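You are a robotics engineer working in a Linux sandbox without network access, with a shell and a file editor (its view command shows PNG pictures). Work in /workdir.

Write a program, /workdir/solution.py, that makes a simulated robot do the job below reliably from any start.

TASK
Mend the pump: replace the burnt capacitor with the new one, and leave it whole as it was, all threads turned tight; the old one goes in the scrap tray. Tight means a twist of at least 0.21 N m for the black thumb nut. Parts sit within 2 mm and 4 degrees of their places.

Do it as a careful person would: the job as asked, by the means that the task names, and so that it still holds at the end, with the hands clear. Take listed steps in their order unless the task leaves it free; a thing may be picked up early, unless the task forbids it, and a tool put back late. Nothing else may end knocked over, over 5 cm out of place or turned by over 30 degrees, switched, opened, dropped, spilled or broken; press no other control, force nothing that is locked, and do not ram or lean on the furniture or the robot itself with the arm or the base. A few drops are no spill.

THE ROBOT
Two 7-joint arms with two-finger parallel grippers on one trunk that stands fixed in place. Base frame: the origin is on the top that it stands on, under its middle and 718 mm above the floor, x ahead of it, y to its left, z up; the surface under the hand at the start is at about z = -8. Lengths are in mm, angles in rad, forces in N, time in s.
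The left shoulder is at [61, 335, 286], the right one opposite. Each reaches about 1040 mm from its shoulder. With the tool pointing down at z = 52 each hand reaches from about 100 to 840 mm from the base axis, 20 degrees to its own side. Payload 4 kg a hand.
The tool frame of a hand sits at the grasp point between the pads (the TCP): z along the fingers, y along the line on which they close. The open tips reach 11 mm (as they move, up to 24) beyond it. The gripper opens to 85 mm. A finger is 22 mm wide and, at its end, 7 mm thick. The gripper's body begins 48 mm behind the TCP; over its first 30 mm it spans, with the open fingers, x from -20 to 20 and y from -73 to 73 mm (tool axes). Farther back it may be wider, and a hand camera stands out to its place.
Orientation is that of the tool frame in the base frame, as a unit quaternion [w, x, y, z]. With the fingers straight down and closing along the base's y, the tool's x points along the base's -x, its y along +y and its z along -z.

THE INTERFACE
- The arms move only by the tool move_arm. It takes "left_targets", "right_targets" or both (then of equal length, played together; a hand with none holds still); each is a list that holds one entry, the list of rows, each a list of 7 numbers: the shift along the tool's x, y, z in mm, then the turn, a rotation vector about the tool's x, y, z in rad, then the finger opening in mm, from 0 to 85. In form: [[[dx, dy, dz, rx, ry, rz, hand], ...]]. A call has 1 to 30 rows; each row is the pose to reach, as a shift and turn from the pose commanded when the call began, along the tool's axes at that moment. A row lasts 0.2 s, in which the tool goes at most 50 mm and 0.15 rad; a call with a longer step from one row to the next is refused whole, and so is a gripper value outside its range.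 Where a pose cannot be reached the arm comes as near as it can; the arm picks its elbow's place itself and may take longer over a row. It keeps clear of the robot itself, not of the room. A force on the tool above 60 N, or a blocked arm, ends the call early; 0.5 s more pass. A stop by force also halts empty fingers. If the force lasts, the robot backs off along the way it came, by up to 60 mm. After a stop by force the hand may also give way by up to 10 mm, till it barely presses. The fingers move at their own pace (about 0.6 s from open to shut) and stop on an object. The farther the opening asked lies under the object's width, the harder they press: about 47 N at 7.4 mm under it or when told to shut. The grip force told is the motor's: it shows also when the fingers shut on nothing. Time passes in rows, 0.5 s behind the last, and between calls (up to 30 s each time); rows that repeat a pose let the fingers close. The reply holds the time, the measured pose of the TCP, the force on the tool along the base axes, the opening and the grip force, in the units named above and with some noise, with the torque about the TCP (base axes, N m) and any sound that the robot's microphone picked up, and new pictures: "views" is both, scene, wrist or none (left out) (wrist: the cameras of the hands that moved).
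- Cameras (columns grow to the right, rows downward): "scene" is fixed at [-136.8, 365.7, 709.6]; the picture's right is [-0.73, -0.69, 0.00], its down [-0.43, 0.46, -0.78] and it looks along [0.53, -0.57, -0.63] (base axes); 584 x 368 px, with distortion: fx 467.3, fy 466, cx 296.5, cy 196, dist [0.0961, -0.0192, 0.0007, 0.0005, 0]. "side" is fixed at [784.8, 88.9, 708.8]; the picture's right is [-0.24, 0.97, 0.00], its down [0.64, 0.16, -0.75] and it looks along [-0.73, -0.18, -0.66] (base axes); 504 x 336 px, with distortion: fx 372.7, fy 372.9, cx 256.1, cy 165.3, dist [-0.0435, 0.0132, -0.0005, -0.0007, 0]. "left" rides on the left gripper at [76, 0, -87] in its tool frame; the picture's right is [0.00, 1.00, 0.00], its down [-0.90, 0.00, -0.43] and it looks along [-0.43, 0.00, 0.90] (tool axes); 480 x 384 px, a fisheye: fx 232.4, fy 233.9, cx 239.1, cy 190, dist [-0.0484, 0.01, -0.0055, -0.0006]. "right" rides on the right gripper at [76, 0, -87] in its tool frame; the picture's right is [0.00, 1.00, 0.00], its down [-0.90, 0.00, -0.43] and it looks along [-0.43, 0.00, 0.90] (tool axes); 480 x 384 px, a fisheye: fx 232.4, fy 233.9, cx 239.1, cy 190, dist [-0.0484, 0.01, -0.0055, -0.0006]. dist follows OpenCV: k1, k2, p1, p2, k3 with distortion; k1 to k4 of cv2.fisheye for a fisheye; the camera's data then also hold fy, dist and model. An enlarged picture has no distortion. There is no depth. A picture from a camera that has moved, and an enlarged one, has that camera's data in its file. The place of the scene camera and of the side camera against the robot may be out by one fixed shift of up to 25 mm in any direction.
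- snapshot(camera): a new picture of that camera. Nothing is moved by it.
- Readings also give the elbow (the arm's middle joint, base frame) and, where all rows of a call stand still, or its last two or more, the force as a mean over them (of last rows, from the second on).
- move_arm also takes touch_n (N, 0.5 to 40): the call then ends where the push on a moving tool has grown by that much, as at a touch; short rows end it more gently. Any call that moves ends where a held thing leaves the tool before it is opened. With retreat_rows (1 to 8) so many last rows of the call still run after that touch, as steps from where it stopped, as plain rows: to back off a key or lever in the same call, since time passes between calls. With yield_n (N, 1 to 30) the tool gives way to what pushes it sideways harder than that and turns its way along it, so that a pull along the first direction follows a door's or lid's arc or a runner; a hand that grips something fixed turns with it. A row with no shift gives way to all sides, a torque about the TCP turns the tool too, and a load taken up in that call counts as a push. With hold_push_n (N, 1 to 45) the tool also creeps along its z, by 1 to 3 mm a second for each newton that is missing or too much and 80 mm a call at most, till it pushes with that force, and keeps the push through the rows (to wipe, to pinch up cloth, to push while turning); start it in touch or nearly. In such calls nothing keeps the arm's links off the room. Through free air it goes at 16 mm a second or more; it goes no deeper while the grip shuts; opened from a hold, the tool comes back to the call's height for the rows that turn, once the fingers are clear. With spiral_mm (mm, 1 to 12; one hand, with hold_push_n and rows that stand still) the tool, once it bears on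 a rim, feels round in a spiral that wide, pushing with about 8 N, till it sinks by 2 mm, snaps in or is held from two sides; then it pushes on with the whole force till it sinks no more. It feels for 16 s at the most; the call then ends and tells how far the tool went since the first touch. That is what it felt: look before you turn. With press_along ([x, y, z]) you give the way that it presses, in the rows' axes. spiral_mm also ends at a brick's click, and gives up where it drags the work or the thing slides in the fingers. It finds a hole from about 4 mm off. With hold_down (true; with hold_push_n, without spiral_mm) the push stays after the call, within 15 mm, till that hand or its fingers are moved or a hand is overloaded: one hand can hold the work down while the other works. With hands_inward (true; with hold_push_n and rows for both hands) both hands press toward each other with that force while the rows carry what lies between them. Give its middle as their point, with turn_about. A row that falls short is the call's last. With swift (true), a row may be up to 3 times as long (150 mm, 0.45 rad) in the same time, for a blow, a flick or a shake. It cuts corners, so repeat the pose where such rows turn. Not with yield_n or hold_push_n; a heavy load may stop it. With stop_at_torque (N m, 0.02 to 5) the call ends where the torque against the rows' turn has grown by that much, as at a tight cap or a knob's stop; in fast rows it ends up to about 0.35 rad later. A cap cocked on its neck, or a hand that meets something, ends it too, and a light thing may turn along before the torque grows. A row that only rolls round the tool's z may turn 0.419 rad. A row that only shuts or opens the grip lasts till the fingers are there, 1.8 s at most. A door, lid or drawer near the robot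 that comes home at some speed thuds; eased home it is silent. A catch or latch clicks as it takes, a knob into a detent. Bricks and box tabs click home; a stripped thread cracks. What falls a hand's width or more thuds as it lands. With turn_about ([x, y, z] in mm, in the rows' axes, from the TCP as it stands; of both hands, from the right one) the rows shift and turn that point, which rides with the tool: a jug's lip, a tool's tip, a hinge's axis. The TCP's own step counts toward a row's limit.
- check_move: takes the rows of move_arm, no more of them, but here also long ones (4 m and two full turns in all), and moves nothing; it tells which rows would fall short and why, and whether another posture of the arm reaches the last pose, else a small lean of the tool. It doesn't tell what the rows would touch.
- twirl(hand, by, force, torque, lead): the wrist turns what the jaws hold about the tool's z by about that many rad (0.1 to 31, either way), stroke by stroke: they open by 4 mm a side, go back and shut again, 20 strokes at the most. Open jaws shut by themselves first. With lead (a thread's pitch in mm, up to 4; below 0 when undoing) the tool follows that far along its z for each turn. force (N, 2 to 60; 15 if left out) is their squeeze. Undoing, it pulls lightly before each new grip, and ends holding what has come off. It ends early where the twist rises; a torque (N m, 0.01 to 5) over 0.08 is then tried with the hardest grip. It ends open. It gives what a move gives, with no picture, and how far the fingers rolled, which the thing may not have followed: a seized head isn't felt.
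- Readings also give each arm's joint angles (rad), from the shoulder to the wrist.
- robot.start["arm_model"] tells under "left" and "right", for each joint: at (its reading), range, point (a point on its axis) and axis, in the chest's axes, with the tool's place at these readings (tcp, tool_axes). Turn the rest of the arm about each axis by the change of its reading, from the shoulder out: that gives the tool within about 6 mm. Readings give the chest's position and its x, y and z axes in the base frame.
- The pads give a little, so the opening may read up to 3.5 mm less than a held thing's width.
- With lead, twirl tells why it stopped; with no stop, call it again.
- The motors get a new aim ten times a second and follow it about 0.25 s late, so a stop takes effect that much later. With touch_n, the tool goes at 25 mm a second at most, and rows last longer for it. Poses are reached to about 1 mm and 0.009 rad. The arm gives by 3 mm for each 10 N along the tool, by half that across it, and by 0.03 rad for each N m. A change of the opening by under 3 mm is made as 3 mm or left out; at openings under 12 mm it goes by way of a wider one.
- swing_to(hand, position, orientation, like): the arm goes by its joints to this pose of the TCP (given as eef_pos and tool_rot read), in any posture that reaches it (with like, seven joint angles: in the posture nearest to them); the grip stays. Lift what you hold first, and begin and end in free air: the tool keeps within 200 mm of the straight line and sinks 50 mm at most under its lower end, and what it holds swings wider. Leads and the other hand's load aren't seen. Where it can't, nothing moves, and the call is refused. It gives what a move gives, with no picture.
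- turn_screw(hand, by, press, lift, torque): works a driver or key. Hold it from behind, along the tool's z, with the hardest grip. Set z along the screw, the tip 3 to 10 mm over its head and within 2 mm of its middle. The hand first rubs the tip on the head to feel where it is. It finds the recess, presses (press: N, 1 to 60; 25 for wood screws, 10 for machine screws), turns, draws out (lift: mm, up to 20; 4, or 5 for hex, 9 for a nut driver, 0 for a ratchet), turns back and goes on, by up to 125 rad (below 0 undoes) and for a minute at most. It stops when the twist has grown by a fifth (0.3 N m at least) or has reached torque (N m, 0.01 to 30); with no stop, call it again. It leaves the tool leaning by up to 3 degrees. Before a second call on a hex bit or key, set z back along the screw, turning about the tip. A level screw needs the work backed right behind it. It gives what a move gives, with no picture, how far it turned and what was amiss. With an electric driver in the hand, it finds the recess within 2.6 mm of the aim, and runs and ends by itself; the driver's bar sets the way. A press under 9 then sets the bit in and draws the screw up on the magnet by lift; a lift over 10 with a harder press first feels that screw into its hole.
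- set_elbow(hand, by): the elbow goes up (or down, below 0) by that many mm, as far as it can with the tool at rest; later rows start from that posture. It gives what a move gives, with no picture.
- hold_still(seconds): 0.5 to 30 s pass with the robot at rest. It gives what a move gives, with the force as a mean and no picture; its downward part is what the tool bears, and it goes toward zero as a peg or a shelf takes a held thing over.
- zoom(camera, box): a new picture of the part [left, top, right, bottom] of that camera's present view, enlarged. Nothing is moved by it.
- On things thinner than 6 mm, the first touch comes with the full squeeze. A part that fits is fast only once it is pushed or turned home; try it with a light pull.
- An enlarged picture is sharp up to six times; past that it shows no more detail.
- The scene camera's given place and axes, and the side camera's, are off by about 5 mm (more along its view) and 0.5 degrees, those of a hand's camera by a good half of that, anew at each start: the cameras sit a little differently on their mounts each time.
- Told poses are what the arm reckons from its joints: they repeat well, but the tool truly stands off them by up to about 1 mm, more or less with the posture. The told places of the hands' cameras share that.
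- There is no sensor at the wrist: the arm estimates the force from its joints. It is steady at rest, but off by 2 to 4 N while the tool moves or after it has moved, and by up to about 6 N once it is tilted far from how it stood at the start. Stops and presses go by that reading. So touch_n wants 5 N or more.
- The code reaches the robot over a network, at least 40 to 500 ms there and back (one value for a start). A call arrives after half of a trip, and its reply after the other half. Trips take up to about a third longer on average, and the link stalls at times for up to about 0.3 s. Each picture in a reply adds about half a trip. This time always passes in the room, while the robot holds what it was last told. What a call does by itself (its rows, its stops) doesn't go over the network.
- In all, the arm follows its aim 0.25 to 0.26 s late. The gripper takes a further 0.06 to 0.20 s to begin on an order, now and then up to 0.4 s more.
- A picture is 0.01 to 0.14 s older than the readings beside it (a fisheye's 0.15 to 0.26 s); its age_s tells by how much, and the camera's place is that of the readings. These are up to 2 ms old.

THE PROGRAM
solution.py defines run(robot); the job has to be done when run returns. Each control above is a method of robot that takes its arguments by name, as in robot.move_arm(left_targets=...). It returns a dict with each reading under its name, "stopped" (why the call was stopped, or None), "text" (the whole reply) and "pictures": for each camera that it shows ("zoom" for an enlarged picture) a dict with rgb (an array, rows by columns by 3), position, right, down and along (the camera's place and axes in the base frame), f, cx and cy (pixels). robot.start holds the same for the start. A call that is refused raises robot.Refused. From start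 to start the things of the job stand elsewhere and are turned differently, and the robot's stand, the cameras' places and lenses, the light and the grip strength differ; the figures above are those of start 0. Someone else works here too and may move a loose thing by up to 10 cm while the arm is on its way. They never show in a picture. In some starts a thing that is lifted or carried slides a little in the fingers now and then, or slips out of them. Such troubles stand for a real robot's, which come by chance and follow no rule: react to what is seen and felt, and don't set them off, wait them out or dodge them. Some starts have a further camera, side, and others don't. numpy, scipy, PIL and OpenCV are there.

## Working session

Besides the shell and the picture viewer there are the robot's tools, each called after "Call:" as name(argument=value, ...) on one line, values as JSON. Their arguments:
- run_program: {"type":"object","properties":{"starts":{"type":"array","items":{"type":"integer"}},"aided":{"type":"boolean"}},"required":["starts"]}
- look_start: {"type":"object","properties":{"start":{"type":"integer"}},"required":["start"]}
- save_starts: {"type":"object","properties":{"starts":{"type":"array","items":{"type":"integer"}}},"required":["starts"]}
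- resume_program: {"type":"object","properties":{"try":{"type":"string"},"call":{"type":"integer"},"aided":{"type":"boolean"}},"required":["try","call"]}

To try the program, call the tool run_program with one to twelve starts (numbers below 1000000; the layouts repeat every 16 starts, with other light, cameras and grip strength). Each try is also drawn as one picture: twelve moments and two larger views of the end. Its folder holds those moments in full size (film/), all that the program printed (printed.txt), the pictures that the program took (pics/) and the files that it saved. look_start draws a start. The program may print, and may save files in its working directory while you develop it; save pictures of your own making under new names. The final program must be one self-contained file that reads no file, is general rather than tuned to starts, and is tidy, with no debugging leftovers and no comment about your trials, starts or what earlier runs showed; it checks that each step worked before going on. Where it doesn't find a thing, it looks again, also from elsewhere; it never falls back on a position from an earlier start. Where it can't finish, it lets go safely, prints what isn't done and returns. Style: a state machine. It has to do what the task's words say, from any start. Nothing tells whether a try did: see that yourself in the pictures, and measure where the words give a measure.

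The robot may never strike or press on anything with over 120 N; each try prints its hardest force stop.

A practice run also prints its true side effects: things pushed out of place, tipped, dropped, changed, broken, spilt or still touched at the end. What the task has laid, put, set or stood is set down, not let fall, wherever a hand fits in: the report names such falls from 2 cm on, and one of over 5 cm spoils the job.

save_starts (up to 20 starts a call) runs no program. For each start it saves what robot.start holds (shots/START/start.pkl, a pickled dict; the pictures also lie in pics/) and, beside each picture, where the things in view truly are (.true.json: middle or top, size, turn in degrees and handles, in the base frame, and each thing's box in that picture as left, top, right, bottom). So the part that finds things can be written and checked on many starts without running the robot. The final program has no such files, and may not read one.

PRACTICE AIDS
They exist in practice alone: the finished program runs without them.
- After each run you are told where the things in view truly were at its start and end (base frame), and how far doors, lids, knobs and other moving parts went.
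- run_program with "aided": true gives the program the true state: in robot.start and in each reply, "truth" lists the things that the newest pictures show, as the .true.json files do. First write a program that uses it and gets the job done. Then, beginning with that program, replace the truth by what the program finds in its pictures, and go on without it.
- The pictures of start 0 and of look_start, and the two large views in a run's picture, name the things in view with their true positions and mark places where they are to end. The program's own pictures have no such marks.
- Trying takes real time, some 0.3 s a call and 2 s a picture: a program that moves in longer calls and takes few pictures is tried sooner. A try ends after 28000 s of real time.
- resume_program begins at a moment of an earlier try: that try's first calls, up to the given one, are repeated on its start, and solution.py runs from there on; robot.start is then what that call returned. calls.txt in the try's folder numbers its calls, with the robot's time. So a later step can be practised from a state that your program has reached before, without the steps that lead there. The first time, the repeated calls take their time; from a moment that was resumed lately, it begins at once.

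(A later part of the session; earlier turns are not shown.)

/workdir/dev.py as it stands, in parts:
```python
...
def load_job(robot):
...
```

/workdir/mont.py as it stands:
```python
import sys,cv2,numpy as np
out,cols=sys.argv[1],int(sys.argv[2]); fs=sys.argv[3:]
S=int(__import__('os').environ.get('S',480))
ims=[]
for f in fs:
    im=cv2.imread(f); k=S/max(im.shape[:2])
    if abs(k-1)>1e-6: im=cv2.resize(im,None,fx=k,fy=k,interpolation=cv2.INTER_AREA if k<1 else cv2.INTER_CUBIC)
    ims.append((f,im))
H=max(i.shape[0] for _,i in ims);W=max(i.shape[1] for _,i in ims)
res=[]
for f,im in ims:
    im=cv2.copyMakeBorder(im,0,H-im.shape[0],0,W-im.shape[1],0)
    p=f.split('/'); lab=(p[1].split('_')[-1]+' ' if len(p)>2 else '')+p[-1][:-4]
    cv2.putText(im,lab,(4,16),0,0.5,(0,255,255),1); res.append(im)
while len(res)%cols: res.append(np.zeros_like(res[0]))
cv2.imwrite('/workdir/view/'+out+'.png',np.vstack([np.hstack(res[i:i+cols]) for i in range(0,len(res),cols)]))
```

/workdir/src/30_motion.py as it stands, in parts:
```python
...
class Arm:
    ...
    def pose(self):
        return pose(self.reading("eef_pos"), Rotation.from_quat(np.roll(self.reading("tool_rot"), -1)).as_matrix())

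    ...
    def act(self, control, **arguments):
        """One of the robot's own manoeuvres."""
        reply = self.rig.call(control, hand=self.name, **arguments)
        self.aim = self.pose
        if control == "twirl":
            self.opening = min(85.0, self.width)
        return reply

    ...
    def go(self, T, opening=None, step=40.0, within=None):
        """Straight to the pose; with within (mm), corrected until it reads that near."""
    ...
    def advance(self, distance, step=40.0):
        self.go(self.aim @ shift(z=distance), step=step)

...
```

```bash
cd /workdir && cat mk.py go.py dev.py lg.sh t/pm.py t/sum.py t/dry.py ed.py; ls; ls -d */023_* 023_* 2>/dev/null
```

```text
# mk.py SCRIPT [RUNFOLDER JOBFILE] -> solution.py
import sys, glob, pickle, base64, zlib, numpy as np
txt = ''.join(open(f).read() for f in sorted(glob.glob('src/*.py'))) + open('dev.py').read()
if len(sys.argv) > 2:
    folder, jobf = sys.argv[2], sys.argv[3]
    s = int(folder.rstrip('/').split('start')[-1])
    try:
        st = pickle.load(open(f'{folder}/start.pk', 'rb'))
    except FileNotFoundError:
        st = pickle.load(open(f'shots/{s}/start.pkl', 'rb'))
    st = dict(st); st['pictures'] = {k: dict(v, rgb=np.zeros_like(v['rgb'])) for k, v in st['pictures'].items() if k in ('left', 'right')}
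    job = pickle.load(open(glob.glob(f'{folder}/job*{jobf}*.pk')[0], 'rb'))
    txt += f"SAVED = {base64.b64encode(zlib.compress(pickle.dumps((st, job)))).decode()!r}\n"
txt += open(sys.argv[1]).read()
open('solution.py', 'w').write(txt)


def instrument(job):
    import traceback
    DEV['job'] = job
    def wrap_state(name):
        f = getattr(job, name)
        def g():
            DEV['state'] = name
            print(f"== {name} #{DEV['n']} t={job.rig.readings['clock']} main={job.main.name} size={job.size:.3f} table={job.rig.table:.1f} cpu={time.process_time():.0f}")
            save_job(job, name)
            try:
                return f()
            except Trouble as e:
                where = [x.name for x in traceback.extract_tb(e.__traceback__)][1:]
                print('!! TROUBLE', name, e, where); _b.print(f"{name}#{DEV['n']}: {e}")
                raise
            finally:
                for k, T in job.places.items():
                    if k not in seen or np.abs(seen[k] - T).max() > 0.01:
                        seen[k] = T.copy(); print('   place', k, T[:3, 3], 'x', T[:3, 0], 'z', T[:3, 2])
        setattr(job, name, g)
    seen = {}
    for name in STATES:
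        if hasattr(job, name): wrap_state(name)
    def fit(name, views, T, *a, f=job.fit, **k):
        r = f(name, views, T, *a, **k); D = inverse(T) @ r[0]
        print('    fit', name, len(views), 'found %.2f' % r[1], 'moved', (r[0] - T)[:3, 3], 'turned', np.degrees(turn_vector(D[:3, :3])))
        return r
    job.fit = fit
    return job

STATES = '''survey measure unscrew park_nut check_tray press_home park_cover pull_old scrap_old pick_old pick_new relay_new hand_over check_blades plug_in
take_cover fit_cover take_nut start_nut tighten finish recover give_up inspect'''.split()

def run(robot):
    import traceback
    try:
        if 'SAVED' in globals():
            job = instrument(load_job(robot)); job.work(DEV['resume'])
        else:
            st = dict(robot.start); st['pictures'] = {k: v for k, v in st['pictures'].items() if k in HANDS}
            pickle.dump(st, open('start.pk', 'wb')); _note(robot.start)
            instrument(Job(robot)).work()
    except Exception:
        print(traceback.format_exc()); _b.print(traceback.format_exc()[-600:])
    j = DEV['job']; _b.print('END', DEV['state'], j.rig.readings['clock'], j.main.name)


# ---- development only
import pickle, time, os, builtins as _b
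np.set_printoptions(precision=2, suppress=True, linewidth=220)
_log = open('log.txt', 'w')
def print(*a, **k):
    _b.print(*a, file=_log, **k); _log.flush()
TRUTH = {}; DEV = {'job': None, 'state': '', 'n': 0, 'pic': 0}
def _note(r):
    t = r.get('truth')
    if t:
        for a in (t['things'] if isinstance(t, dict) else t):
            if 'centre' in a: TRUTH[a['name']] = a
_call = Rig.call
def _logged(self, control, **k):
    try:
        r = _call(self, control, **k)
    except Exception as e:
        print('  REFUSED', control, e); raise
    _note(r); DEV['n'] += 1
    h = k.get('hand') or ('left' if 'left_targets' in k else 'right' if 'right_targets' in k else None)
    R = self.readings
    opts = {a: round(b, 2) if isinstance(b, float) else b for a, b in k.items() if 'targets' not in a and a not in ('hand', 'position', 'orientation', 'like')}
    if h and control != 'check_move':
        n = len(k.get(h + '_targets', [[]])[0])
        extra = [l for l in r['text'].split('\n') if not (l.strip().startswith(('left_', 'right_', 'chest', 'clock')) or 'joints allow' in l)]
        print(f"  #{DEV['n']} {control} {h} n={n} {opts or ''} t={R['clock']} p={R[h+'_eef_pos']} q={np.round(R[h+'_joint angles'],2).tolist()} F={R[h+'_wrist_force']} M={R[h+'_moment']} w={R[h+'_grip_width']}/{R[h+'_finger_force']} {' | '.join(extra)}")
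    elif control == 'check_move':
        print(f"  #{DEV['n']} check_move {h}", r['text'].replace('\n', ' | '))
    return r
Rig.call = _logged
def keep(name, v, **more):
    cv2.imwrite(name + '.png', v.rgb[:, :, ::-1])
    d = {k: x for k, x in v.__dict__.items() if k in ('tool', 'told', 'focal', 'centre', 'bend')}
    a = v.eye.arm; j = DEV['job']
    d.update(hand=a.name, correction=v.eye.correction.copy(), mount=v.eye.mount, width=a.width, joints=a.joints, holds=a.holds, grasp=a.grasp,
             other_tool=a.other.pose, other_joints=a.other.joints, other_width=a.other.width, other_holds=a.other.holds, other_grasp=a.other.grasp,
             table=a.rig.table, truth=dict(TRUTH), **more)
    if j: d.update(size=j.size, places=dict(j.places))
    pickle.dump(d, open(name + '.pkl', 'wb'))
    return v
def _kept(f, kind):
    def g(self, *a, **k):
        v = f(self, *a, **k); name = f"v{DEV['n']:03d}_{DEV['state']}_{kind}{self.arm.name[0]}"
        print('  picture', name)
        return keep(name, v)
    return g
Eye.zoom = _kept(Eye.zoom, 'z'); Eye.look = _kept(Eye.look, 'f')
_fb = fit_blades
def fit_blades(views, T, size):
    r = _fb(views, T, size); print('    blades %.2f' % r[1], 'roll %.0f' % math.degrees(turn_vector((inverse(T) @ r[0])[:3, :3])[2]))
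    return r
def save_job(job, state):
    d = dict(size=job.size, places=job.places, footprints=job.footprints, table=job.rig.table, solids={k: [(s.to_own, s.half) for s in v] for k, v in job.rig.solids.items()},
             main=job.main.name, state=state, more={k: getattr(job, k) for k in ('fitted', 'done', 'failures', 'misses')}, arms=[(a.opening, a.holds, a.grasp, a.held_width, a.load, a.aim, a.eye.correction) for a in job.rig.arms])
    pickle.dump(d, open(f"job{DEV['n']:03d}_{state}.pk", 'wb'))
def load_job(robot):
    import base64, zlib
    st, d = pickle.loads(zlib.decompress(base64.b64decode(SAVED)))
    class R:
        start = st
        def __getattr__(self, k): return getattr(robot, k)
    job = DEV['job'] = Job(R()); rig = job.rig
    rig.readings.update(robot.start); rig.call('hold_still', seconds=0.5)
    job.size, job.places, job.footprints, rig.table = d['size'], d['places'], d['footprints'], d['table']
    rig.solids = {k: [Solid(inverse(a), *h) for a, h in v] for k, v in d['solids'].items()}
    job.main, job.helper = rig.arms if d['main'] == 'left' else rig.arms[::-1]
    for a, v in zip(rig.arms, d['arms']):
        a.opening, a.holds, a.grasp, a.held_width, a.load, a.aim, a.eye.correction = v
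    for k, v in d.get('more', {}).items(): setattr(job, k, v)
    DEV['resume'] = d['state']
    return job
#!/bin/bash
# lg.sh RUN FROM_PATTERN NLINES
grep -m1 -A${3:-40} -- "$2" runs/$1/log.txt | sed -E 's/ q=\[[^]]*\]//; s/The call ended early: //; s/move_arm //' | cut -c1-${W:-260}
import sys,glob,pickle
for r in sys.argv[2:]:
    last=None
    for f in sorted(glob.glob(f'runs/{r}/v*.pkl')):
        t=pickle.load(open(f,'rb'))['truth'].get(sys.argv[1])
        if t and (t['centre'],t['yaw'],t.get('tilt'))!=last: last=(t['centre'],t['yaw'],t.get('tilt')); print(f.split('/')[-1],*last)
import sys,re,glob
# per run: pecks in plug_in and fit_cover, lowest fit scores per state
for r in sorted(f for p in sys.argv[1:] for f in glob.glob(f'runs/{p}')):
    st='';pk={};low={};tw=[]
    for l in open(r+'/log.txt'):
        if l.startswith('== '): st=l.split()[1]
        if "'touch_n': 12}" in l and st in('plug_in','fit_cover'): pk[st]=pk.get(st,0)+1
        if 'heard: snap' in l: pk['snap']=st
        m=re.match(r'\s+fit (\w+) \d found ([\d.]+)',l)
        if m: low[st+':'+m[1]]=max(low.get(st+':'+m[1],0),float(m[2]))
        if 'twirl' in l and st=='tighten' and 'stopped' in l: tw.append(re.search(r'rolled: ([-\d.]+)',l)[1]+('!' if 'hard' in l else ''))
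    print(r[5:],pk,{k:v for k,v in low.items() if v<0.56},tw)
import sys; sys.path.insert(0,'/workdir')
from fake2 import *
import traceback
def dry(st, end=1):
    r,job=make(st, end)
    job.done.add('survey')
    job.recognise=lambda name,view,T: T
    job.fit=lambda name,views,T,*a: (T,1)
    job.nut_height=lambda v: 0
    G['fit_blades']=lambda v,T,s:(T,1)
    G['sign_near']=lambda *a: np.zeros((3,2))
    G['sample']=lambda *a: np.linspace(0,1,50)
    cnt={}
    def cal(eye,sights,cover,size):
        cnt[eye.arm.name[0]]=len(sights); eye.correction=np.full(6,1e-6); return cover,size,0
    G['calibrate']=cal
    def seat(s,T,*a): s.go(T)
    def peck(s,T,a,b): s.go(shift(z=a)@T); s.go(shift(z=10)@T); return s.pose[:3,3]
    Arm.peck=peck; Arm.press=lambda s,h,f,snd: f>40 and s.rig.heard.append('snap')
    Arm.seat=seat; Arm.tug=lambda s: True
    out=[]; t0=time.time(); state='measure'; n=0
    hd=job.hold_down
    def hd2():
        try: T=hd(); D=inverse(job.places['pump'])@T; out.append(f"press {apply(D,24*Z)[:2].round()} z{D[:3,2].round(1)}"); return T
        except Trouble as e: out.append(f'NOHOLD {e}'); return job.helper.aim
    job.hold_down=hd2
    while state and n<30:
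        n+=1
        try:
            was=state; state=getattr(job,state)()
        except Trouble as e:
            out.append(f'TROUBLE {state}: {e} @{[f.name for f in traceback.extract_tb(e.__traceback__)][1:]}'); break
        if was=='park_cover': out.append(f"nut {job.places['nut'][:2,3].round()} cover {job.places['cover'][:2,3].round()}")
        if state=='relay_new': out.append('RELAY '+' '.join(f'{a.name} {a.width:.0f}' for a in job.rig.arms if a.holds))
        if was=='relay_new': out.append(f"to {job.middle('new').round()}")
        if was=='hand_over': out.append(f"meet {job.main.pose[:3,3].round()}")
    print(st,end,job.main.name,cnt,round(r.t),f'{time.time()-t0:.0f}s',*out,flush=True)
for st in sys.argv[1:]: dry(abs(int(st)), -1 if st[0]=='-' else 1)
def sub(f, a, b):
    f='/workdir/src/'+f if not f.startswith('/') else f
    s=open(f).read(); assert s.count(a)==1, (f,a,s.count(a))
    open(f,'w').write(s.replace(a,b))
def between(f, a, b, new):
    f='/workdir/src/'+f if not f.startswith('/') else f
    s=open(f).read(); assert s.count(a)==1, (f,a,s.count(a))
    i=s.index(a); j=s.index(b,i) if b else len(s)
    open(f,'w').write(s[:i]+new+s[j:])
dev.py
e1.py
e2.py
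e3.py
e4.py
e5.py
e6.py
e7.py
ed.py
fake.py
fake2.py
go.py
kin.py
lg.sh
lib0.py
mk.py
model.py
mont.py
off.py
pics
pr.sh
runs
shots
solution.py
src
src_013
start0
t
t.py
truth.py
view
x1.py
x2.py
x3.py
runs/023_start60
runs/023_start61
runs/023_start62
runs/023_start63
runs/023_start65
runs/023_start66
runs/023_start67
runs/023_start68
runs/023_start69
runs/023_start70
runs/023_start71
runs/023_start72
```

```bash
cd /workdir && python3 t/pm.py 'black thumb nut' 023_start71; cat runs/023_start71/printed.txt; grep -n "^==\|place nut\|TROUBLE" runs/023_start71/log.txt | cut -c1-200; ls runs/023_start71 | head -20
```

```text
v003_survey_fr.pkl [266.0, -42.0, 185.0] -98.0 0
v081_unscrew_zl.pkl [266.0, -42.0, 188.0] 23.0 0
v095_unscrew_zl.pkl [266.0, -42.0, 190.0] 142.0 0
v109_unscrew_zl.pkl [266.0, -42.0, 192.0] -100.0 0
v116_unscrew_zl.pkl [266.0, -42.0, 222.0] -160.0 0
v120_recover_zl.pkl [70.0, -222.0, 16.0] 137.0 107
park_nut#117: the nut slipped out of the left hand
recover#164: the nut is not where it was
recover#217: the nut is not where it was
recover#267: the nut is not where it was
recover#323: the nut is not where it was
take_nut#496: the left hand finds no room there
take_nut#496: the right hand finds no room there
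take_nut#496: the left hand finds no room there
take_nut#496: the right hand finds no room there
take_nut#496: the left hand finds no room there
take_nut#496: the right hand finds no room there
take_nut#496: the left hand finds no room there
take_nut#496: the right hand finds no room there
END give_up 1400.1 right
1:== survey #0 t=0.0 main=left size=1.000 table=0.0 cpu=0
28:   place nut [263.92 -38.98 176.91] x [-0.14 -0.99  0.  ] z [0. 0. 1.]
33:== measure #22 t=44.7 main=left size=1.000 table=-5.0 cpu=5
79:   place nut [265.42 -41.48 177.54] x [-0.14 -0.99  0.  ] z [0. 0. 1.]
80:== unscrew #63 t=129.4 main=left size=0.989 table=-3.5 cpu=16
148:   place nut [265.57 -41.59 177.95] x [-0.14 -0.99  0.  ] z [0. 0. 1.]
149:== park_nut #116 t=436.4 main=left size=0.989 table=-3.5 cpu=23
151:!! TROUBLE park_nut the nut slipped out of the left hand ['park_nut', 'park', 'lower', 'travel', 'play']
153:== recover #117 t=444.3 main=left size=0.989 table=-3.5 cpu=24
202:!! TROUBLE recover the nut is not where it was ['recover', 'search']
203:   place nut [ 170.44 -108.23   -3.48] x [ 0.07  1.   -0.  ] z [0. 0. 1.]
205:== recover #164 t=563.4 main=left size=0.989 table=-3.5 cpu=35
260:!! TROUBLE recover the nut is not where it was ['recover', 'search']
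262:== recover #217 t=705.4 main=left size=0.989 table=-3.5 cpu=48
314:!! TROUBLE recover the nut is not where it was ['recover', 'search']
316:== recover #267 t=838.7 main=left size=0.989 table=-3.5 cpu=60
375:!! TROUBLE recover the nut is not where it was ['recover', 'search']
377:== recover #323 t=989.1 main=left size=0.989 table=-3.5 cpu=75
420:   place nut [  -5.94 -282.93   -5.33] x [-0.73  0.68  0.  ] z [ 0. -0.  1.]
421:== take_cover #364 t=1100.5 main=left size=0.989 table=-3.5 cpu=83
437:== park_cover #375 t=1122.4 main=left size=0.989 table=-3.5 cpu=83
444:== pull_old #380 t=1134.3 main=left size=0.989 table=-3.5 cpu=84
471:== scrap_old #402 t=1180.6 main=left size=0.989 table=-3.5 cpu=86
482:== check_tray #410 t=1197.3 main=left size=0.989 table=-3.5 cpu=86
487:== pick_new #413 t=1200.3 main=left size=0.989 table=-3.5 cpu=86
519:== hand_over #429 t=1243.0 main=left size=0.989 table=-3.5 cpu=97
545:== check_blades #445 t=1285.2 main=left size=0.989 table=-3.5 cpu=104
559:== plug_in #451 t=1291.1 main=left size=0.989 table=-3.5 cpu=120
591:== press_home #472 t=1347.4 main=left size=0.989 table=-3.5 cpu=124
592:== take_cover #472 t=1347.4 main=left size=0.989 table=-3.5 cpu=124
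603:== fit_cover #481 t=1364.6 main=left size=0.989 table=-3.5 cpu=125
630:== take_nut #496 t=1391.4 main=left size=0.989 table=-3.5 cpu=129
631:!! TROUBLE take_nut the left hand finds no room there ['take_nut', 'grasps', 'ranked']
633:== recover #496 t=1391.4 main=left size=0.989 table=-3.5 cpu=129
634:== take_nut #496 t=1391.4 main=right size=0.989 table=-3.5 cpu=129
635:!! TROUBLE take_nut the right hand finds no room there ['take_nut', 'grasps', 'ranked']
637:== recover #496 t=1391.4 main=right size=0.989 table=-3.5 cpu=129
638:== take_nut #496 t=1391.4 main=left size=0.989 table=-3.5 cpu=129
639:!! TROUBLE take_nut the left hand finds no room there ['take_nut', 'grasps', 'ranked']
641:== recover #496 t=1391.4 main=left size=0.989 table=-3.5 cpu=129
642:== take_nut #496 t=1391.4 main=right size=0.989 table=-3.5 cpu=129
643:!! TROUBLE take_nut the right hand finds no room there ['take_nut', 'grasps', 'ranked']
645:== recover #496 t=1391.4 main=right size=0.989 table=-3.5 cpu=129
646:== take_nut #496 t=1391.4 main=left size=0.989 table=-3.5 cpu=129
647:!! TROUBLE take_nut the left hand finds no room there ['take_nut', 'grasps', 'ranked']
649:== recover #496 t=1391.4 main=left size=0.989 table=-3.5 cpu=129
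650:== take_nut #496 t=1391.4 main=right size=0.989 table=-3.5 cpu=129
651:!! TROUBLE take_nut the right hand finds no room there ['take_nut', 'grasps', 'ranked']
653:== recover #496 t=1391.4 main=right size=0.989 table=-3.5 cpu=129
654:== take_nut #496 t=1391.4 main=left size=0.989 table=-3.5 cpu=129
655:!! TROUBLE take_nut the left hand finds no room there ['take_nut', 'grasps', 'ranked']
657:== recover #496 t=1391.4 main=left size=0.989 table=-3.5 cpu=129
658:== take_nut #496 t=1391.4 main=right size=0.989 table=-3.5 cpu=129
659:!! TROUBLE take_nut the right hand finds no room there ['take_nut', 'grasps', 'ranked']
661:== give_up #496 t=1391.4 main=right size=0.989 table=-3.5 cpu=129
calls.txt
film
film.png
job000_survey.pk
job022_measure.pk
job063_unscrew.pk
job116_park_nut.pk
job117_recover.pk
job164_recover.pk
job217_recover.pk
job267_recover.pk
job323_recover.pk
job364_take_cover.pk
job375_park_cover.pk
job380_pull_old.pk
job402_scrap_old.pk
job410_check_tray.pk
job413_pick_new.pk
job429_hand_over.pk
job445_check_blades.pk
```

```bash
cd /workdir && sed -n 145,203p runs/023_start71/log.txt | sed -E 's/ q=\[[^]]*\]//' | cut -c1-230; ls runs/023_start71/*recover*.png | head -30
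```

```text
   place stud [265.57 -41.59 177.95] x [-0.14 -0.99  0.  ] z [0. 0. 1.]
   place old [271.38  -0.36 120.76] x [-0.14 -0.99  0.  ] z [0. 0. 1.]
   place cover [265.57 -41.59 177.95] x [-0.14 -0.99  0.  ] z [0. 0. 1.]
   place nut [265.57 -41.59 177.95] x [-0.14 -0.99  0.  ] z [0. 0. 1.]
== park_nut #116 t=436.4 main=left size=0.989 table=-3.5 cpu=23
  #117 move_arm left n=7  t=444.3 p=[170.5, -109.3, 224.5] F=[0.1, 1.1, 0.9] M=[0.03, -0.13, -0.3] w=0.0/38.7 heard: thud | stopped in row 7 (left hand): the held thing left the tool; the commanded pose is now the measured one
!! TROUBLE park_nut the nut slipped out of the left hand ['park_nut', 'park', 'lower', 'travel', 'play']
park_nut: the nut slipped out of the left hand
== recover #117 t=444.3 main=left size=0.989 table=-3.5 cpu=24
  #118 swing_to left n=0  t=448.2 p=[170.7, -109.4, 224.5] F=[0.9, 1.2, -0.6] M=[0.01, 0.14, -0.15] w=0.0/39.4 
  #119 move_arm left n=4  t=449.9 p=[149.7, -143.1, 172.7] F=[-0.3, 0.9, 0.1] M=[0.22, -0.19, 0.12] w=85.3/0.1 
  picture v120_recover_zl
  #121 move_arm left n=12  t=454.0 p=[465.3, 141.9, 325.5] F=[0.8, -1.5, 0.8] M=[0.38, -0.02, -0.08] w=85.3/0.0 
  #122 move_arm left n=12  t=457.3 p=[380.0, 560.6, 420.0] F=[-1.0, 1.2, 0.6] M=[0.02, -0.33, -0.01] w=85.3/0.1 
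  #123 swing_to left n=0  t=460.0 p=[380.1, 560.2, 419.8] F=[0.3, -0.1, 1.1] M=[0.17, -0.15, -0.11] w=85.3/0.0 
  #124 move_arm right n=8  t=463.3 p=[363.7, -315.6, 373.4] F=[-0.5, 0.4, -1.3] M=[-0.05, -0.09, -0.04] w=85.3/0.1 
  #125 move_arm right n=7  t=465.5 p=[249.6, -181.3, 325.1] F=[-0.4, 0.1, -1.4] M=[0.21, -0.07, 0.11] w=85.3/0.0 
  picture v126_recover_zr
  #127 move_arm right n=12  t=469.7 p=[217.3, -118.6, 239.8] F=[0.5, 0.4, 0.4] M=[0.1, 0.06, 0.16] w=85.3/0.0 
  #128 move_arm right n=12  t=472.9 p=[149.2, -64.6, 171.1] F=[1.7, 0.5, -0.1] M=[0.08, 0.22, 0.09] w=85.3/0.0 
  #129 swing_to right n=0  t=476.0 p=[151.0, -63.8, 172.6] F=[0.8, 0.5, -1.2] M=[0.07, 0.19, 0.11] w=85.3/0.2 
  picture v130_recover_zr
  #131 move_arm right n=9  t=479.5 p=[419.0, -240.9, 295.2] F=[1.6, 0.7, 0.7] M=[0.07, 0.28, -0.01] w=85.3/0.1 
  #132 move_arm right n=9  t=482.2 p=[380.0, -561.2, 419.8] F=[0.4, -0.5, -0.4] M=[0.16, 0.19, 0.03] w=85.3/0.0 
  #133 swing_to right n=0  t=485.6 p=[380.1, -560.5, 419.9] F=[0.3, -0.8, 0.4] M=[0.15, 0.06, -0.13] w=85.3/0.1 
  #134 move_arm left n=14  t=490.1 p=[429.1, 74.1, 281.5] F=[0.8, 1.7, 0.3] M=[0.04, -0.03, -0.05] w=85.3/0.0 
  #135 move_arm left n=13  t=493.5 p=[55.9, -127.5, 173.3] F=[1.3, 1.1, 0.3] M=[0.1, -0.13, 0.09] w=85.3/0.0 
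  #136 swing_to left n=0  t=497.2 p=[56.4, -127.8, 173.2] F=[0.5, 0.0, -0.5] M=[0.27, -0.02, 0.05] w=85.3/0.1 
  picture v137_recover_zl
  #138 move_arm left n=5  t=500.1 p=[130.6, -188.1, 172.3] F=[0.7, 1.6, 0.8] M=[-0.19, 0.06, -0.11] w=85.3/0.0 
  picture v139_recover_zl
  #140 move_arm left n=9  t=503.6 p=[331.6, -142.6, 173.0] F=[-0.3, 1.0, 0.7] M=[-0.03, -0.25, -0.14] w=85.3/0.0 
  picture v141_recover_zl
  #142 move_arm left n=12  t=507.9 p=[283.0, 208.0, 283.4] F=[-1.9, 2.1, -0.3] M=[-0.17, -0.39, -0.09] w=85.3/0.1 
  picture v143_recover_zl
  #144 move_arm left n=10  t=511.9 p=[380.1, 560.2, 420.0] F=[0.4, 2.0, 3.4] M=[-0.22, 0.05, -0.16] w=85.3/0.0 
  #145 swing_to left n=0  t=514.5 p=[380.1, 560.1, 419.5] F=[-1.1, 1.3, 1.2] M=[-0.1, -0.24, -0.34] w=85.3/0.1 
  #146 move_arm right n=13  t=518.1 p=[428.7, -169.4, 297.2] F=[0.7, -0.3, 0.0] M=[0.1, 0.2, 0.06] w=85.3/0.0 
  #147 move_arm right n=12  t=522.1 p=[151.2, 32.8, 173.1] F=[0.0, 0.9, 0.3] M=[-0.12, -0.08, -0.01] w=85.3/0.0 
  #148 swing_to right n=0  t=526.1 p=[150.6, 32.4, 173.3] F=[0.7, -0.1, -0.5] M=[0.01, 0.17, 0.03] w=85.3/0.1 
  picture v149_recover_zr
  #150 move_arm right n=10  t=530.7 p=[435.2, -183.7, 301.8] F=[-0.4, 1.4, 0.5] M=[-0.07, 0.04, -0.08] w=85.3/0.0 
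  #151 move_arm right n=10  t=534.3 p=[380.2, -559.8, 420.0] F=[-0.4, -0.2, 0.0] M=[0.21, 0.08, 0.01] w=85.3/0.0 
  #152 swing_to right n=0  t=537.5 p=[380.6, -559.9, 419.9] F=[0.6, 0.9, -0.2] M=[0.02, 0.22, -0.04] w=85.3/0.1 
  #153 move_arm left n=12  t=541.0 p=[414.4, 133.7, 287.4] F=[0.6, 0.4, 0.7] M=[0.13, -0.12, -0.03] w=85.3/0.0 
  #154 move_arm left n=12  t=544.4 p=[70.7, -66.3, 160.3] F=[-0.4, -1.2, 1.4] M=[0.22, -0.36, 0.13] w=85.3/0.0 
  #155 swing_to left n=0  t=547.1 p=[70.9, -66.9, 161.1] F=[-0.1, 1.2, -0.9] M=[0.04, 0.18, -0.11] w=85.3/0.1 
  picture v156_recover_zl
  #157 move_arm left n=12  t=551.5 p=[7.9, -146.4, 173.0] F=[0.2, 1.3, 2.2] M=[0.16, -0.02, -0.04] w=85.3/0.1 
  picture v158_recover_zl
  #159 move_arm left n=11  t=555.9 p=[16.2, -215.2, 200.9] F=[-0.3, 1.0, 2.5] M=[0.15, -0.38, -0.08] w=85.3/0.1 
  picture v160_recover_zl
    fit nut 1 found 0.45 moved [ 1.49 -0.43 -1.21] turned [-0.08 -0.08 -6.06]
  #161 move_arm left n=9  t=560.6 p=[158.2, -221.4, 162.5] F=[-0.8, 0.3, 2.6] M=[0.32, -0.37, 0.07] w=85.3/0.1 
  picture v162_recover_zl
  #163 move_arm left n=3  t=563.4 p=[262.4, -214.3, 172.9] F=[-0.2, 0.6, 0.3] M=[-0.02, -0.06, -0.04] w=85.3/0.0 
  picture v164_recover_zl
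!! TROUBLE recover the nut is not where it was ['recover', 'search']
   place nut [ 170.44 -108.23   -3.48] x [ 0.07  1.   -0.  ] z [0. 0. 1.]
runs/023_start71/v120_recover_zl.png
runs/023_start71/v126_recover_zr.png
runs/023_start71/v130_recover_zr.png
runs/023_start71/v137_recover_zl.png
runs/023_start71/v139_recover_zl.png
runs/023_start71/v141_recover_zl.png
runs/023_start71/v143_recover_zl.png
runs/023_start71/v149_recover_zr.png
runs/023_start71/v156_recover_zl.png
runs/023_start71/v158_recover_zl.png
runs/023_start71/v160_recover_zl.png
runs/023_start71/v162_recover_zl.png
runs/023_start71/v164_recover_zl.png
runs/023_start71/v166_recover_zl.png
runs/023_start71/v171_recover_zr.png
runs/023_start71/v174_recover_zr.png
runs/023_start71/v185_recover_zl.png
runs/023_start71/v187_recover_zl.png
runs/023_start71/v189_recover_zl.png
runs/023_start71/v194_recover_zl.png
runs/023_start71/v201_recover_zr.png
runs/023_start71/v207_recover_zl.png
runs/023_start71/v209_recover_zl.png
runs/023_start71/v211_recover_zl.png
runs/023_start71/v215_recover_zl.png
runs/023_start71/v217_recover_zl.png
runs/023_start71/v219_recover_zl.png
runs/023_start71/v226_recover_zr.png
runs/023_start71/v228_recover_zr.png
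runs/023_start71/v237_recover_zl.png
```

View /workdir/runs/023_start71/film.png

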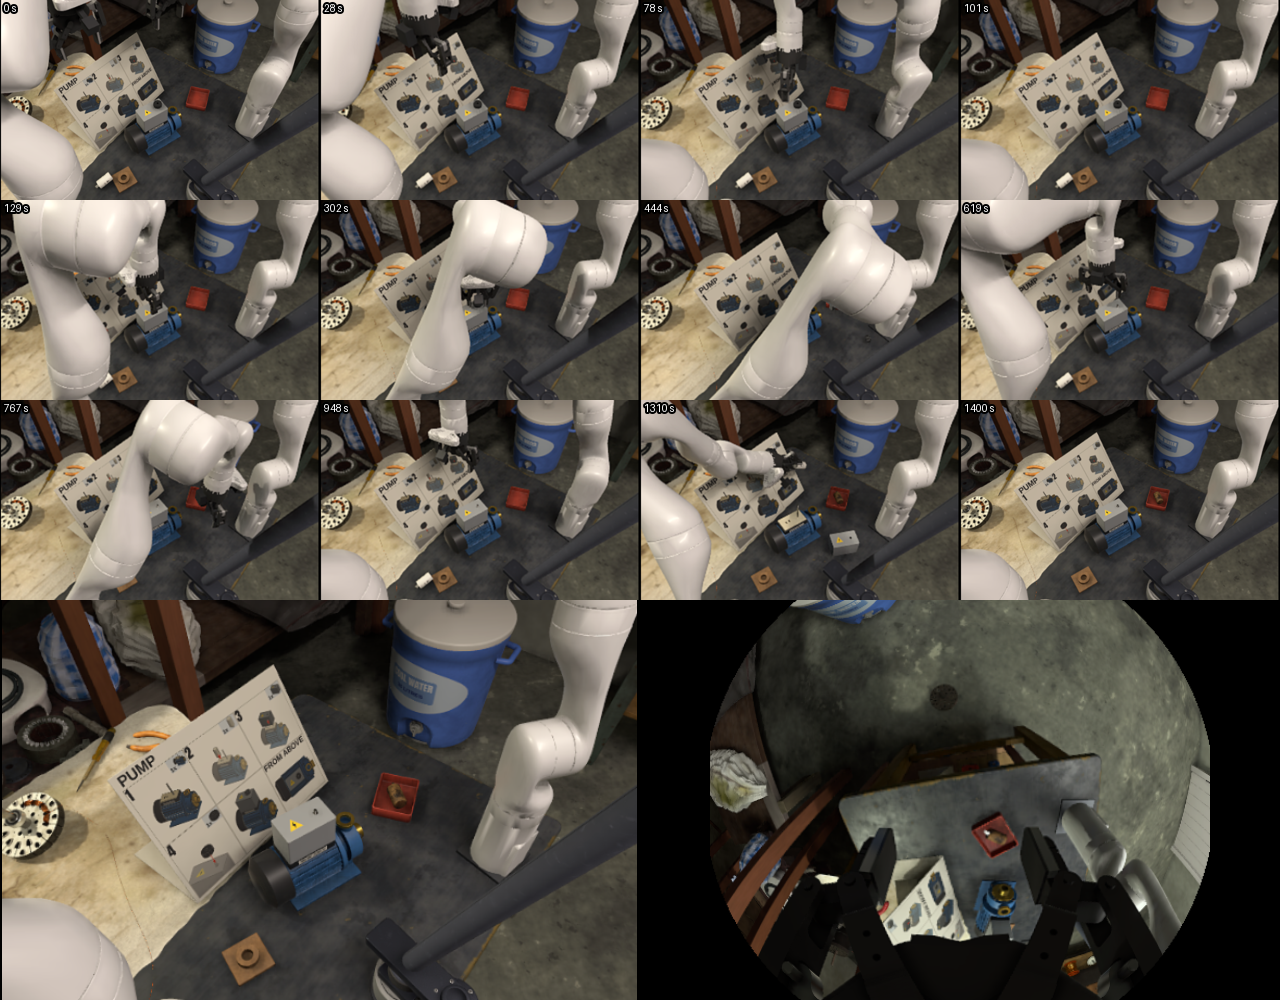

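```bash
cd /workdir && S=420 python3 mont.py view/m.png 3 runs/023_start71/v120_recover_zl.png runs/023_start71/v137_recover_zl.png runs/023_start71/v158_recover_zl.png; ls runs/023_start71/film; grep -l "slipped out" runs/*/log.txt | head -40; grep -h -B1 "TROUBLE.*slipped out" runs/*/log.txt | sed -E 's/ q=\[[^]]*\]//; s/ F=.*w=/ w=/' | cut -c1-200
```

```text
00_0s.png
01_28s.png
02_78s.png
03_101s.png
04_129s.png
05_302s.png
06_444s.png
07_619s.png
08_767s.png
09_948s.png
10_1310s.png
11_1400s.png
runs/010_start5/log.txt
runs/020_start36/log.txt
runs/020_start48/log.txt
runs/022_start54/log.txt
runs/023_start71/log.txt
  #69 move_arm left n=1  t=255.5 p=[156.4, -119.4, 233.5] w=27.7/0.5 
TROUBLE the nut slipped out of the left hand
--
  #173 move_arm right n=4  t=544.3 p=[27.7, 95.5, 70.0] w=47.5/2.5 stopped in row 4 (right hand): the held thing left the tool; the commanded pose is now the measured one
!! TROUBLE pick_new the new slipped out of the right hand ['pick_new', 'pick', 'advance', 'go', 'play']
--
  #303 move_arm left n=9  t=773.2 p=[286.0, 168.8, 191.6] w=0.0/32.3 heard: thud | stopped in row 5 (left hand): the held thing left the tool; the commanded pose is now the measured one
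!! TROUBLE start_nut the nut slipped out of the left hand ['start_nut', 'see_cover', 'peer', 'travel', 'play']
--
  #171 move_arm left n=10  t=507.1 p=[248.1, -100.3, 203.5] w=0.0/27.5 heard: thud | stopped in row 8 (left hand): the held thing left the tool; the commanded pose is now the measured one
!! TROUBLE hand_over the new slipped out of the left hand ['hand_over', 'travel', 'play']
--
  #168 move_arm right n=4  t=498.5 p=[343.4, 148.8, 73.6] w=0.0/33.5 stopped in row 4 (right hand): the held thing left the tool; the commanded pose is now the measured one
!! TROUBLE pick_new the new slipped out of the right hand ['pick_new', 'pick', 'advance', 'go', 'play']
--
  #117 move_arm left n=7  t=444.3 p=[170.5, -109.3, 224.5] w=0.0/38.7 heard: thud | stopped in row 7 (left hand): the held thing left the tool; the commanded pose is now the measured one
!! TROUBLE park_nut the nut slipped out of the left hand ['park_nut', 'park', 'lower', 'travel', 'play']
```

View /workdir/view/m.png

```text
The path /workdir/view/m.png does not exist. Please provide a valid path.
```

```bash
cd /workdir && cat mont.py; S=420 python3 mont.py m 3 runs/023_start71/v120_recover_zl.png runs/023_start71/v137_recover_zl.png runs/023_start71/v158_recover_zl.png; ls -lt view | head -3
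```

```text
import sys,cv2,numpy as np
out,cols=sys.argv[1],int(sys.argv[2]); fs=sys.argv[3:]
S=int(__import__('os').environ.get('S',480))
ims=[]
for f in fs:
    im=cv2.imread(f); k=S/max(im.shape[:2])
    if abs(k-1)>1e-6: im=cv2.resize(im,None,fx=k,fy=k,interpolation=cv2.INTER_AREA if k<1 else cv2.INTER_CUBIC)
    ims.append((f,im))
H=max(i.shape[0] for _,i in ims);W=max(i.shape[1] for _,i in ims)
res=[]
for f,im in ims:
    im=cv2.copyMakeBorder(im,0,H-im.shape[0],0,W-im.shape[1],0)
    p=f.split('/'); lab=(p[1].split('_')[-1]+' ' if len(p)>2 else '')+p[-1][:-4]
    cv2.putText(im,lab,(4,16),0,0.5,(0,255,255),1); res.append(im)
while len(res)%cols: res.append(np.zeros_like(res[0]))
cv2.imwrite('/workdir/view/'+out+'.png',np.vstack([np.hstack(res[i:i+cols]) for i in range(0,len(res),cols)]))
total 44188
-rw-r--r-- 1 agent agent  543001 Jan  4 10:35 m.png
-rw-r--r-- 1 agent agent   51483 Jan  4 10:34 a.png
```

View /workdir/view/m.png

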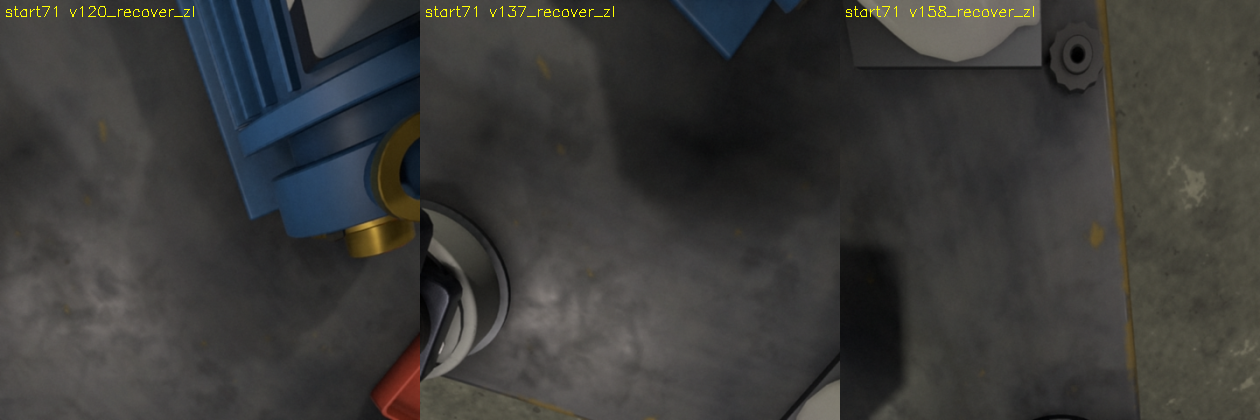

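```bash
cd /workdir && grep -n "twirl" runs/023_start68/log.txt | cut -c1-420; echo; grep -n "twirl" runs/023_start71/log.txt | cut -c1-420;  echo; grep -n "twirl" runs/023_start70/log.txt | cut -c1-420; cat runs/023_start68/printed.txt
```

```text
134:  #112 twirl left n=0 {'by': -25.0, 'force': 25.0, 'lead': -1.0, 'torque': 0.7} t=287.9 p=[207.3, 383.6, 217.9] q=[-0.88, -0.29, -0.39, 2.38, -0.11, 1.03, -2.27] F=[-1.0, 0.8, 0.0] M=[-0.11, -0.21, 0.1] w=46.5/0.0 fingers rolled: -16.755 | strokes: 6
135:  #113 twirl left n=0 {'by': -25.0, 'force': 25.0, 'lead': -1.0, 'torque': 0.7} t=373.3 p=[215.9, 387.4, 223.1] q=[-2.78, -1.2, -0.53, 2.35, -0.52, 1.92, -2.6] F=[-1.2, 2.5, -1.0] M=[-0.22, -0.28, 0.09] w=45.5/0.1 fingers rolled: -10.332 | strokes: 7
163:  #131 twirl left n=0 {'by': -25.0, 'force': 25.0, 'lead': -1.0, 'torque': 0.7} t=419.2 p=[214.0, 397.8, 224.3] q=[-1.93, -0.57, -0.85, 2.33, -0.44, 1.24, -2.97] F=[-2.1, 0.8, -0.5] M=[0.1, -0.34, -0.04] w=31.3/42.9 stops so far: 1 | fingers rolled: -5.411 | strokes: 2 | stopped: it has come off its thread and is still held

90:  #72 twirl left n=0 {'by': -25.0, 'force': 25.0, 'lead': -1.0, 'torque': 0.7} t=210.8 p=[265.6, -42.0, 206.2] q=[1.72, 0.49, 0.97, 1.76, -0.46, 1.12, -3.07] F=[0.9, 0.0, 0.2] M=[0.19, -0.06, 0.0] w=43.9/0.1 fingers rolled: -14.661 | strokes: 5
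105:  #86 twirl left n=0 {'by': -25.0, 'force': 25.0, 'lead': -1.0, 'torque': 0.7} t=302.4 p=[265.9, -42.2, 206.8] q=[1.72, 0.5, 0.97, 1.76, -0.46, 1.13, -3.07] F=[0.6, 2.7, -0.2] M=[-0.28, -0.1, 0.02] w=42.1/0.1 fingers rolled: -14.661 | strokes: 5
120:  #100 twirl left n=0 {'by': -25.0, 'force': 25.0, 'lead': -1.0, 'torque': 0.7} t=394.8 p=[266.1, -42.7, 208.8] q=[1.74, 0.51, 1.01, 1.75, -0.47, 1.14, -3.07] F=[-0.3, 1.0, 0.7] M=[0.03, -0.25, 0.03] w=43.6/0.0 fingers rolled: -14.661 | strokes: 5
135:  #114 twirl left n=0 {'by': -25.0, 'force': 25.0, 'lead': -1.0, 'torque': 0.7} t=435.4 p=[265.8, -42.2, 215.5] q=[1.84, 0.58, 1.21, 1.74, -0.58, 1.23, -2.95] F=[-2.0, 2.2, 1.4] M=[-0.09, -0.29, -0.12] w=29.5/49.4 fingers rolled: -5.236 | strokes: 2 | stopped: it has come off its thread and is still held

88:  #70 twirl right n=0 {'by': -25.0, 'force': 25.0, 'lead': -1.0, 'torque': 0.7} t=175.6 p=[145.7, 20.1, 209.6] q=[0.43, 0.75, -1.52, 1.89, 0.79, 1.32, 2.97] F=[0.2, 0.2, 2.2] M=[0.09, 0.06, -0.07] w=43.7/0.0 fingers rolled: -14.835 | strokes: 5
105:  #86 twirl right n=0 {'by': -25.0, 'force': 25.0, 'lead': -1.0, 'torque': 0.7} t=265.6 p=[145.9, 19.7, 211.4] q=[0.41, 0.7, -1.49, 1.9, 0.75, 1.26, 3.0] F=[-0.4, 0.0, 1.0] M=[0.15, -0.05, -0.05] w=44.7/0.1 fingers rolled: -14.835 | strokes: 5
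120:  #100 twirl right n=0 {'by': -25.0, 'force': 25.0, 'lead': -1.0, 'torque': 0.7} t=319.1 p=[145.5, 19.5, 218.1] q=[0.4, 0.75, -1.55, 1.88, 0.78, 1.33, 2.96] F=[1.4, 0.2, 0.7] M=[0.0, 0.27, -0.04] w=29.6/47.2 fingers rolled: -8.552 | strokes: 3 | stopped: it has come off its thread and is still held
427:  #283 twirl right n=0 {'by': 25.0, 'force': 25.0, 'lead': 1.0, 'torque': 0.42} t=760.5 p=[146.5, 19.8, 213.0] q=[1.29, 0.24, -0.04, 1.92, 0.0, 0.99, -2.83] F=[0.6, 0.7, 1.0] M=[-0.02, 0.11, -0.02] w=44.7/0.0 fingers rolled: 13.265 | strokes: 5
428:  #284 twirl right n=0 {'by': 25.0, 'force': 25.0, 'lead': 1.0, 'torque': 0.42} t=821.2 p=[145.9, 19.9, 212.3] q=[1.28, 0.23, -0.06, 1.92, 0.03, 0.98, -2.86] F=[0.4, -0.1, 0.2] M=[-0.05, -0.05, 0.16] w=45.2/0.1 fingers rolled: 12.566 | strokes: 5
429:  #285 twirl right n=0 {'by': 25.0, 'force': 25.0, 'lead': 1.0, 'torque': 0.42} t=876.3 p=[146.3, 19.8, 210.6] q=[1.14, 0.25, -0.25, 1.91, 0.09, 0.99, -1.84] F=[0.8, 0.6, 1.8] M=[-0.15, 0.29, -0.03] w=44.7/0.1 fingers rolled: 8.552 | strokes: 5 | stopped: the twist at the wrist rose to the torque asked for
430:  #286 twirl right n=0 {'by': 25.0, 'force': 25.0, 'lead': 1.0, 'torque': 0.42} t=890.7 p=[146.2, 20.0, 210.2] q=[1.11, 0.26, -0.28, 1.91, 0.11, 0.99, -1.67] F=[1.4, 1.6, 1.4] M=[-0.37, 0.27, -0.14] w=45.2/0.0 fingers rolled: 0.698 | strokes: 2 | stopped: the twist at the wrist rose to the torque asked for
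survey#25: the pump is nowhere to be seen
unscrew#115: the left arm stopped short: stopped in row 1 (left hand): the arm was blocked (arm near the robot's body); the commanded pose is now the measured one
pull_old#167: the right hand finds no room there
pull_old#192: the right arm stopped short: out of reach
scrap_old#204: the right hand finds no room there
scrap_old#209: the right hand finds no room there
scrap_old#212: the right hand finds no room there
recover#213: the right hand finds no room there
scrap_old#216: the right hand finds no room there
scrap_old#219: the right hand finds no room there
scrap_old#222: the right hand finds no room there
recover#223: the right hand finds no room there
scrap_old#226: the right hand finds no room there
scrap_old#230: the right hand finds no room there
END give_up 628.3 right
```

```bash
cd /workdir && sed -n 118,134p runs/023_start68/log.txt | cut -c1-250; ls runs/023_start68/job*; cat > x1.py <<'EOF'

def run(robot):
    job = load_job(robot); arm = job.main
    arm.aim = arm.pose; arm.opening = 45.0
    T = arm.aim
    for k in range(16):
        r = arm.act("twirl", by=-3.0, force=25.0, lead=-1.0, torque=0.7)
        if "come off" in r["text"]:
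            break
        T[2, 3] = arm.pose[2, 3]
        arm.go(T)
    arm.opening = 0.0
    arm.advance(-25)
EOF
python3 mk.py x1.py runs/023_start68 099_unscrew
```

```text
   place cover [207.68 383.37 189.78] x [ 0.31  0.95 -0.  ] z [0. 0. 1.]
   place old [193.38 339.97 127.04] x [0.31 0.95 0.  ] z [0. 0. 1.]
== unscrew #99 t=189.0 main=left size=1.085 table=-8.8 cpu=10
  #100 move_arm left n=11  t=192.3 p=[196.5, 394.9, 401.5] q=[0.35, -0.47, 0.36, 1.86, 0.16, 1.72, -1.08] F=[-0.7, 1.1, -2.6] M=[-0.06, -0.23, 0.05] w=85.1/0.1 
  #101 swing_to left n=0  t=195.1 p=[196.6, 394.4, 400.9] q=[-0.45, -0.39, 0.0, 1.85, 0.0, 1.68, -0.64] F=[-2.1, 0.9, -0.9] M=[-0.1, -0.34, 0.12] w=85.1/0.0 
  #102 move_arm left n=11  t=197.9 p=[198.0, 379.3, 364.3] q=[-0.01, -0.42, 0.18, 1.98, 0.07, 1.58, 0.36] F=[-2.0, 1.2, 0.6] M=[-0.12, -0.3, 0.12] w=85.1/0.1 
  #103 move_arm left n=11  t=200.7 p=[193.2, 355.2, 305.0] q=[0.42, -0.48, 0.31, 2.18, 0.14, 1.42, 1.21] F=[-0.6, 0.7, -0.3] M=[-0.09, -0.14, 0.17] w=85.1/0.1 
  #104 swing_to left n=0  t=203.0 p=[193.2, 354.9, 304.8] q=[-0.16, -0.43, 0.02, 2.17, 0.01, 1.4, 1.54] F=[-1.5, 0.7, -0.9] M=[-0.09, -0.28, 0.11] w=85.1/0.1 
  picture v105_unscrew_zl
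  picture v106_unscrew_zl
    fit nut 1 found 0.68 moved [ 0.02 -0.33 -0.38] turned [  0.02  -0.07 -29.58]
  #107 move_arm left n=2  t=205.0 p=[207.0, 382.8, 265.6] q=[-0.17, -0.34, 0.13, 2.26, 0.04, 1.22, 1.64] F=[-1.8, 0.8, -0.7] M=[-0.03, -0.28, 0.17] w=45.3/0.1 
  #108 move_arm left n=1  t=205.8 p=[206.9, 382.6, 265.8] q=[-0.17, -0.35, 0.12, 2.26, 0.04, 1.22, 1.63] F=[-1.8, 0.8, -0.6] M=[-0.02, -0.28, 0.16] w=45.3/0.0 
  #109 move_arm left n=2  t=206.8 p=[207.8, 384.1, 266.1] q=[-0.17, -0.34, 0.13, 2.26, 0.04, 1.22, 1.64] F=[-2.0, 0.8, -0.6] M=[-0.06, -0.31, 0.13] w=45.3/0.0 
  #110 move_arm left n=2  t=207.8 p=[207.9, 384.1, 266.1] q=[-0.17, -0.34, 0.12, 2.26, 0.05, 1.22, 1.63] F=[-2.1, 0.8, -0.9] M=[-0.03, -0.32, 0.11] w=45.3/0.1 
  #111 move_arm left n=11 {'touch_n': 10.0} t=210.7 p=[207.8, 382.9, 215.1] q=[-0.16, -0.27, 0.14, 2.4, 0.04, 1.01, 1.64] F=[-1.0, 1.6, -0.4] M=[-0.15, -0.24, 0.11] w=45.3/0.0 
  #112 twirl left n=0 {'by': -25.0, 'force': 25.0, 'lead': -1.0, 'torque': 0.7} t=287.9 p=[207.3, 383.6, 217.9] q=[-0.88, -0.29, -0.39, 2.38, -0.11, 1.03, -2.27] F=[-1.0, 0.8, 0.0] M=[-0.11, -0.21, 0.1] w=46.5/0.0 fingers rolled: -16.755 | strokes: 6
runs/023_start68/job000_survey.pk
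runs/023_start68/job025_recover.pk
runs/023_start68/job025_survey.pk
runs/023_start68/job051_measure.pk
runs/023_start68/job099_unscrew.pk
runs/023_start68/job115_recover.pk
runs/023_start68/job119_unscrew.pk
runs/023_start68/job133_park_nut.pk
runs/023_start68/job142_take_cover.pk
runs/023_start68/job152_park_cover.pk
runs/023_start68/job159_pull_old.pk
runs/023_start68/job167_recover.pk
runs/023_start68/job170_pull_old.pk
runs/023_start68/job192_recover.pk
runs/023_start68/job197_scrap_old.pk
runs/023_start68/job204_recover.pk
runs/023_start68/job207_scrap_old.pk
runs/023_start68/job209_recover.pk
runs/023_start68/job210_scrap_old.pk
runs/023_start68/job212_recover.pk
runs/023_start68/job213_recover.pk
runs/023_start68/job214_scrap_old.pk
runs/023_start68/job216_recover.pk
runs/023_start68/job217_scrap_old.pk
runs/023_start68/job219_recover.pk
runs/023_start68/job220_scrap_old.pk
runs/023_start68/job222_recover.pk
runs/023_start68/job223_recover.pk
runs/023_start68/job224_scrap_old.pk
runs/023_start68/job226_recover.pk
runs/023_start68/job228_scrap_old.pk
runs/023_start68/job230_give_up.pk
```

Call:
resume_program(try="023_start68", call=111, aided=true)

```text
start 68: the program ran to its end; ended at 392 s after 23 calls; force stops 0; side effects: pump nut is still touched; picture: runs/024_start68/film.png
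truly, at the start (base frame, mm): blue water pump middle [204.0, 372.0, 95.0], turned 72.0 degrees; grey terminal cover middle [199.0, 359.0, 156.0], turned 72.0 degrees; new capacitor middle [16.0, 66.0, 6.0], turned 69.0 degrees; black thumb nut middle [207.0, 384.0, 200.0], turned 72.0 degrees; scrap tray top [118.0, 634.0, -6.0], turned 63.0 degrees
truly, at the end (base frame, mm): blue water pump middle [204.0, 372.0, 95.0], turned 72.0 degrees; grey terminal cover middle [199.0, 359.0, 156.0], turned 72.0 degrees; new capacitor middle [16.0, 66.0, 6.0], turned 69.0 degrees; black thumb nut middle [207.0, 383.0, 236.0], turned 161.0 degrees; scrap tray top [118.0, 634.0, -6.0], turned 63.0 degrees; spares block middle [25.0, 202.0, 2.0], turned 69.0 degrees; scrap tray middle [118.0, 634.0, 3.0], turned 63.0 degrees; water pump leaflet middle [-141.0, 438.0, 119.0], turned 81.0 degrees
```

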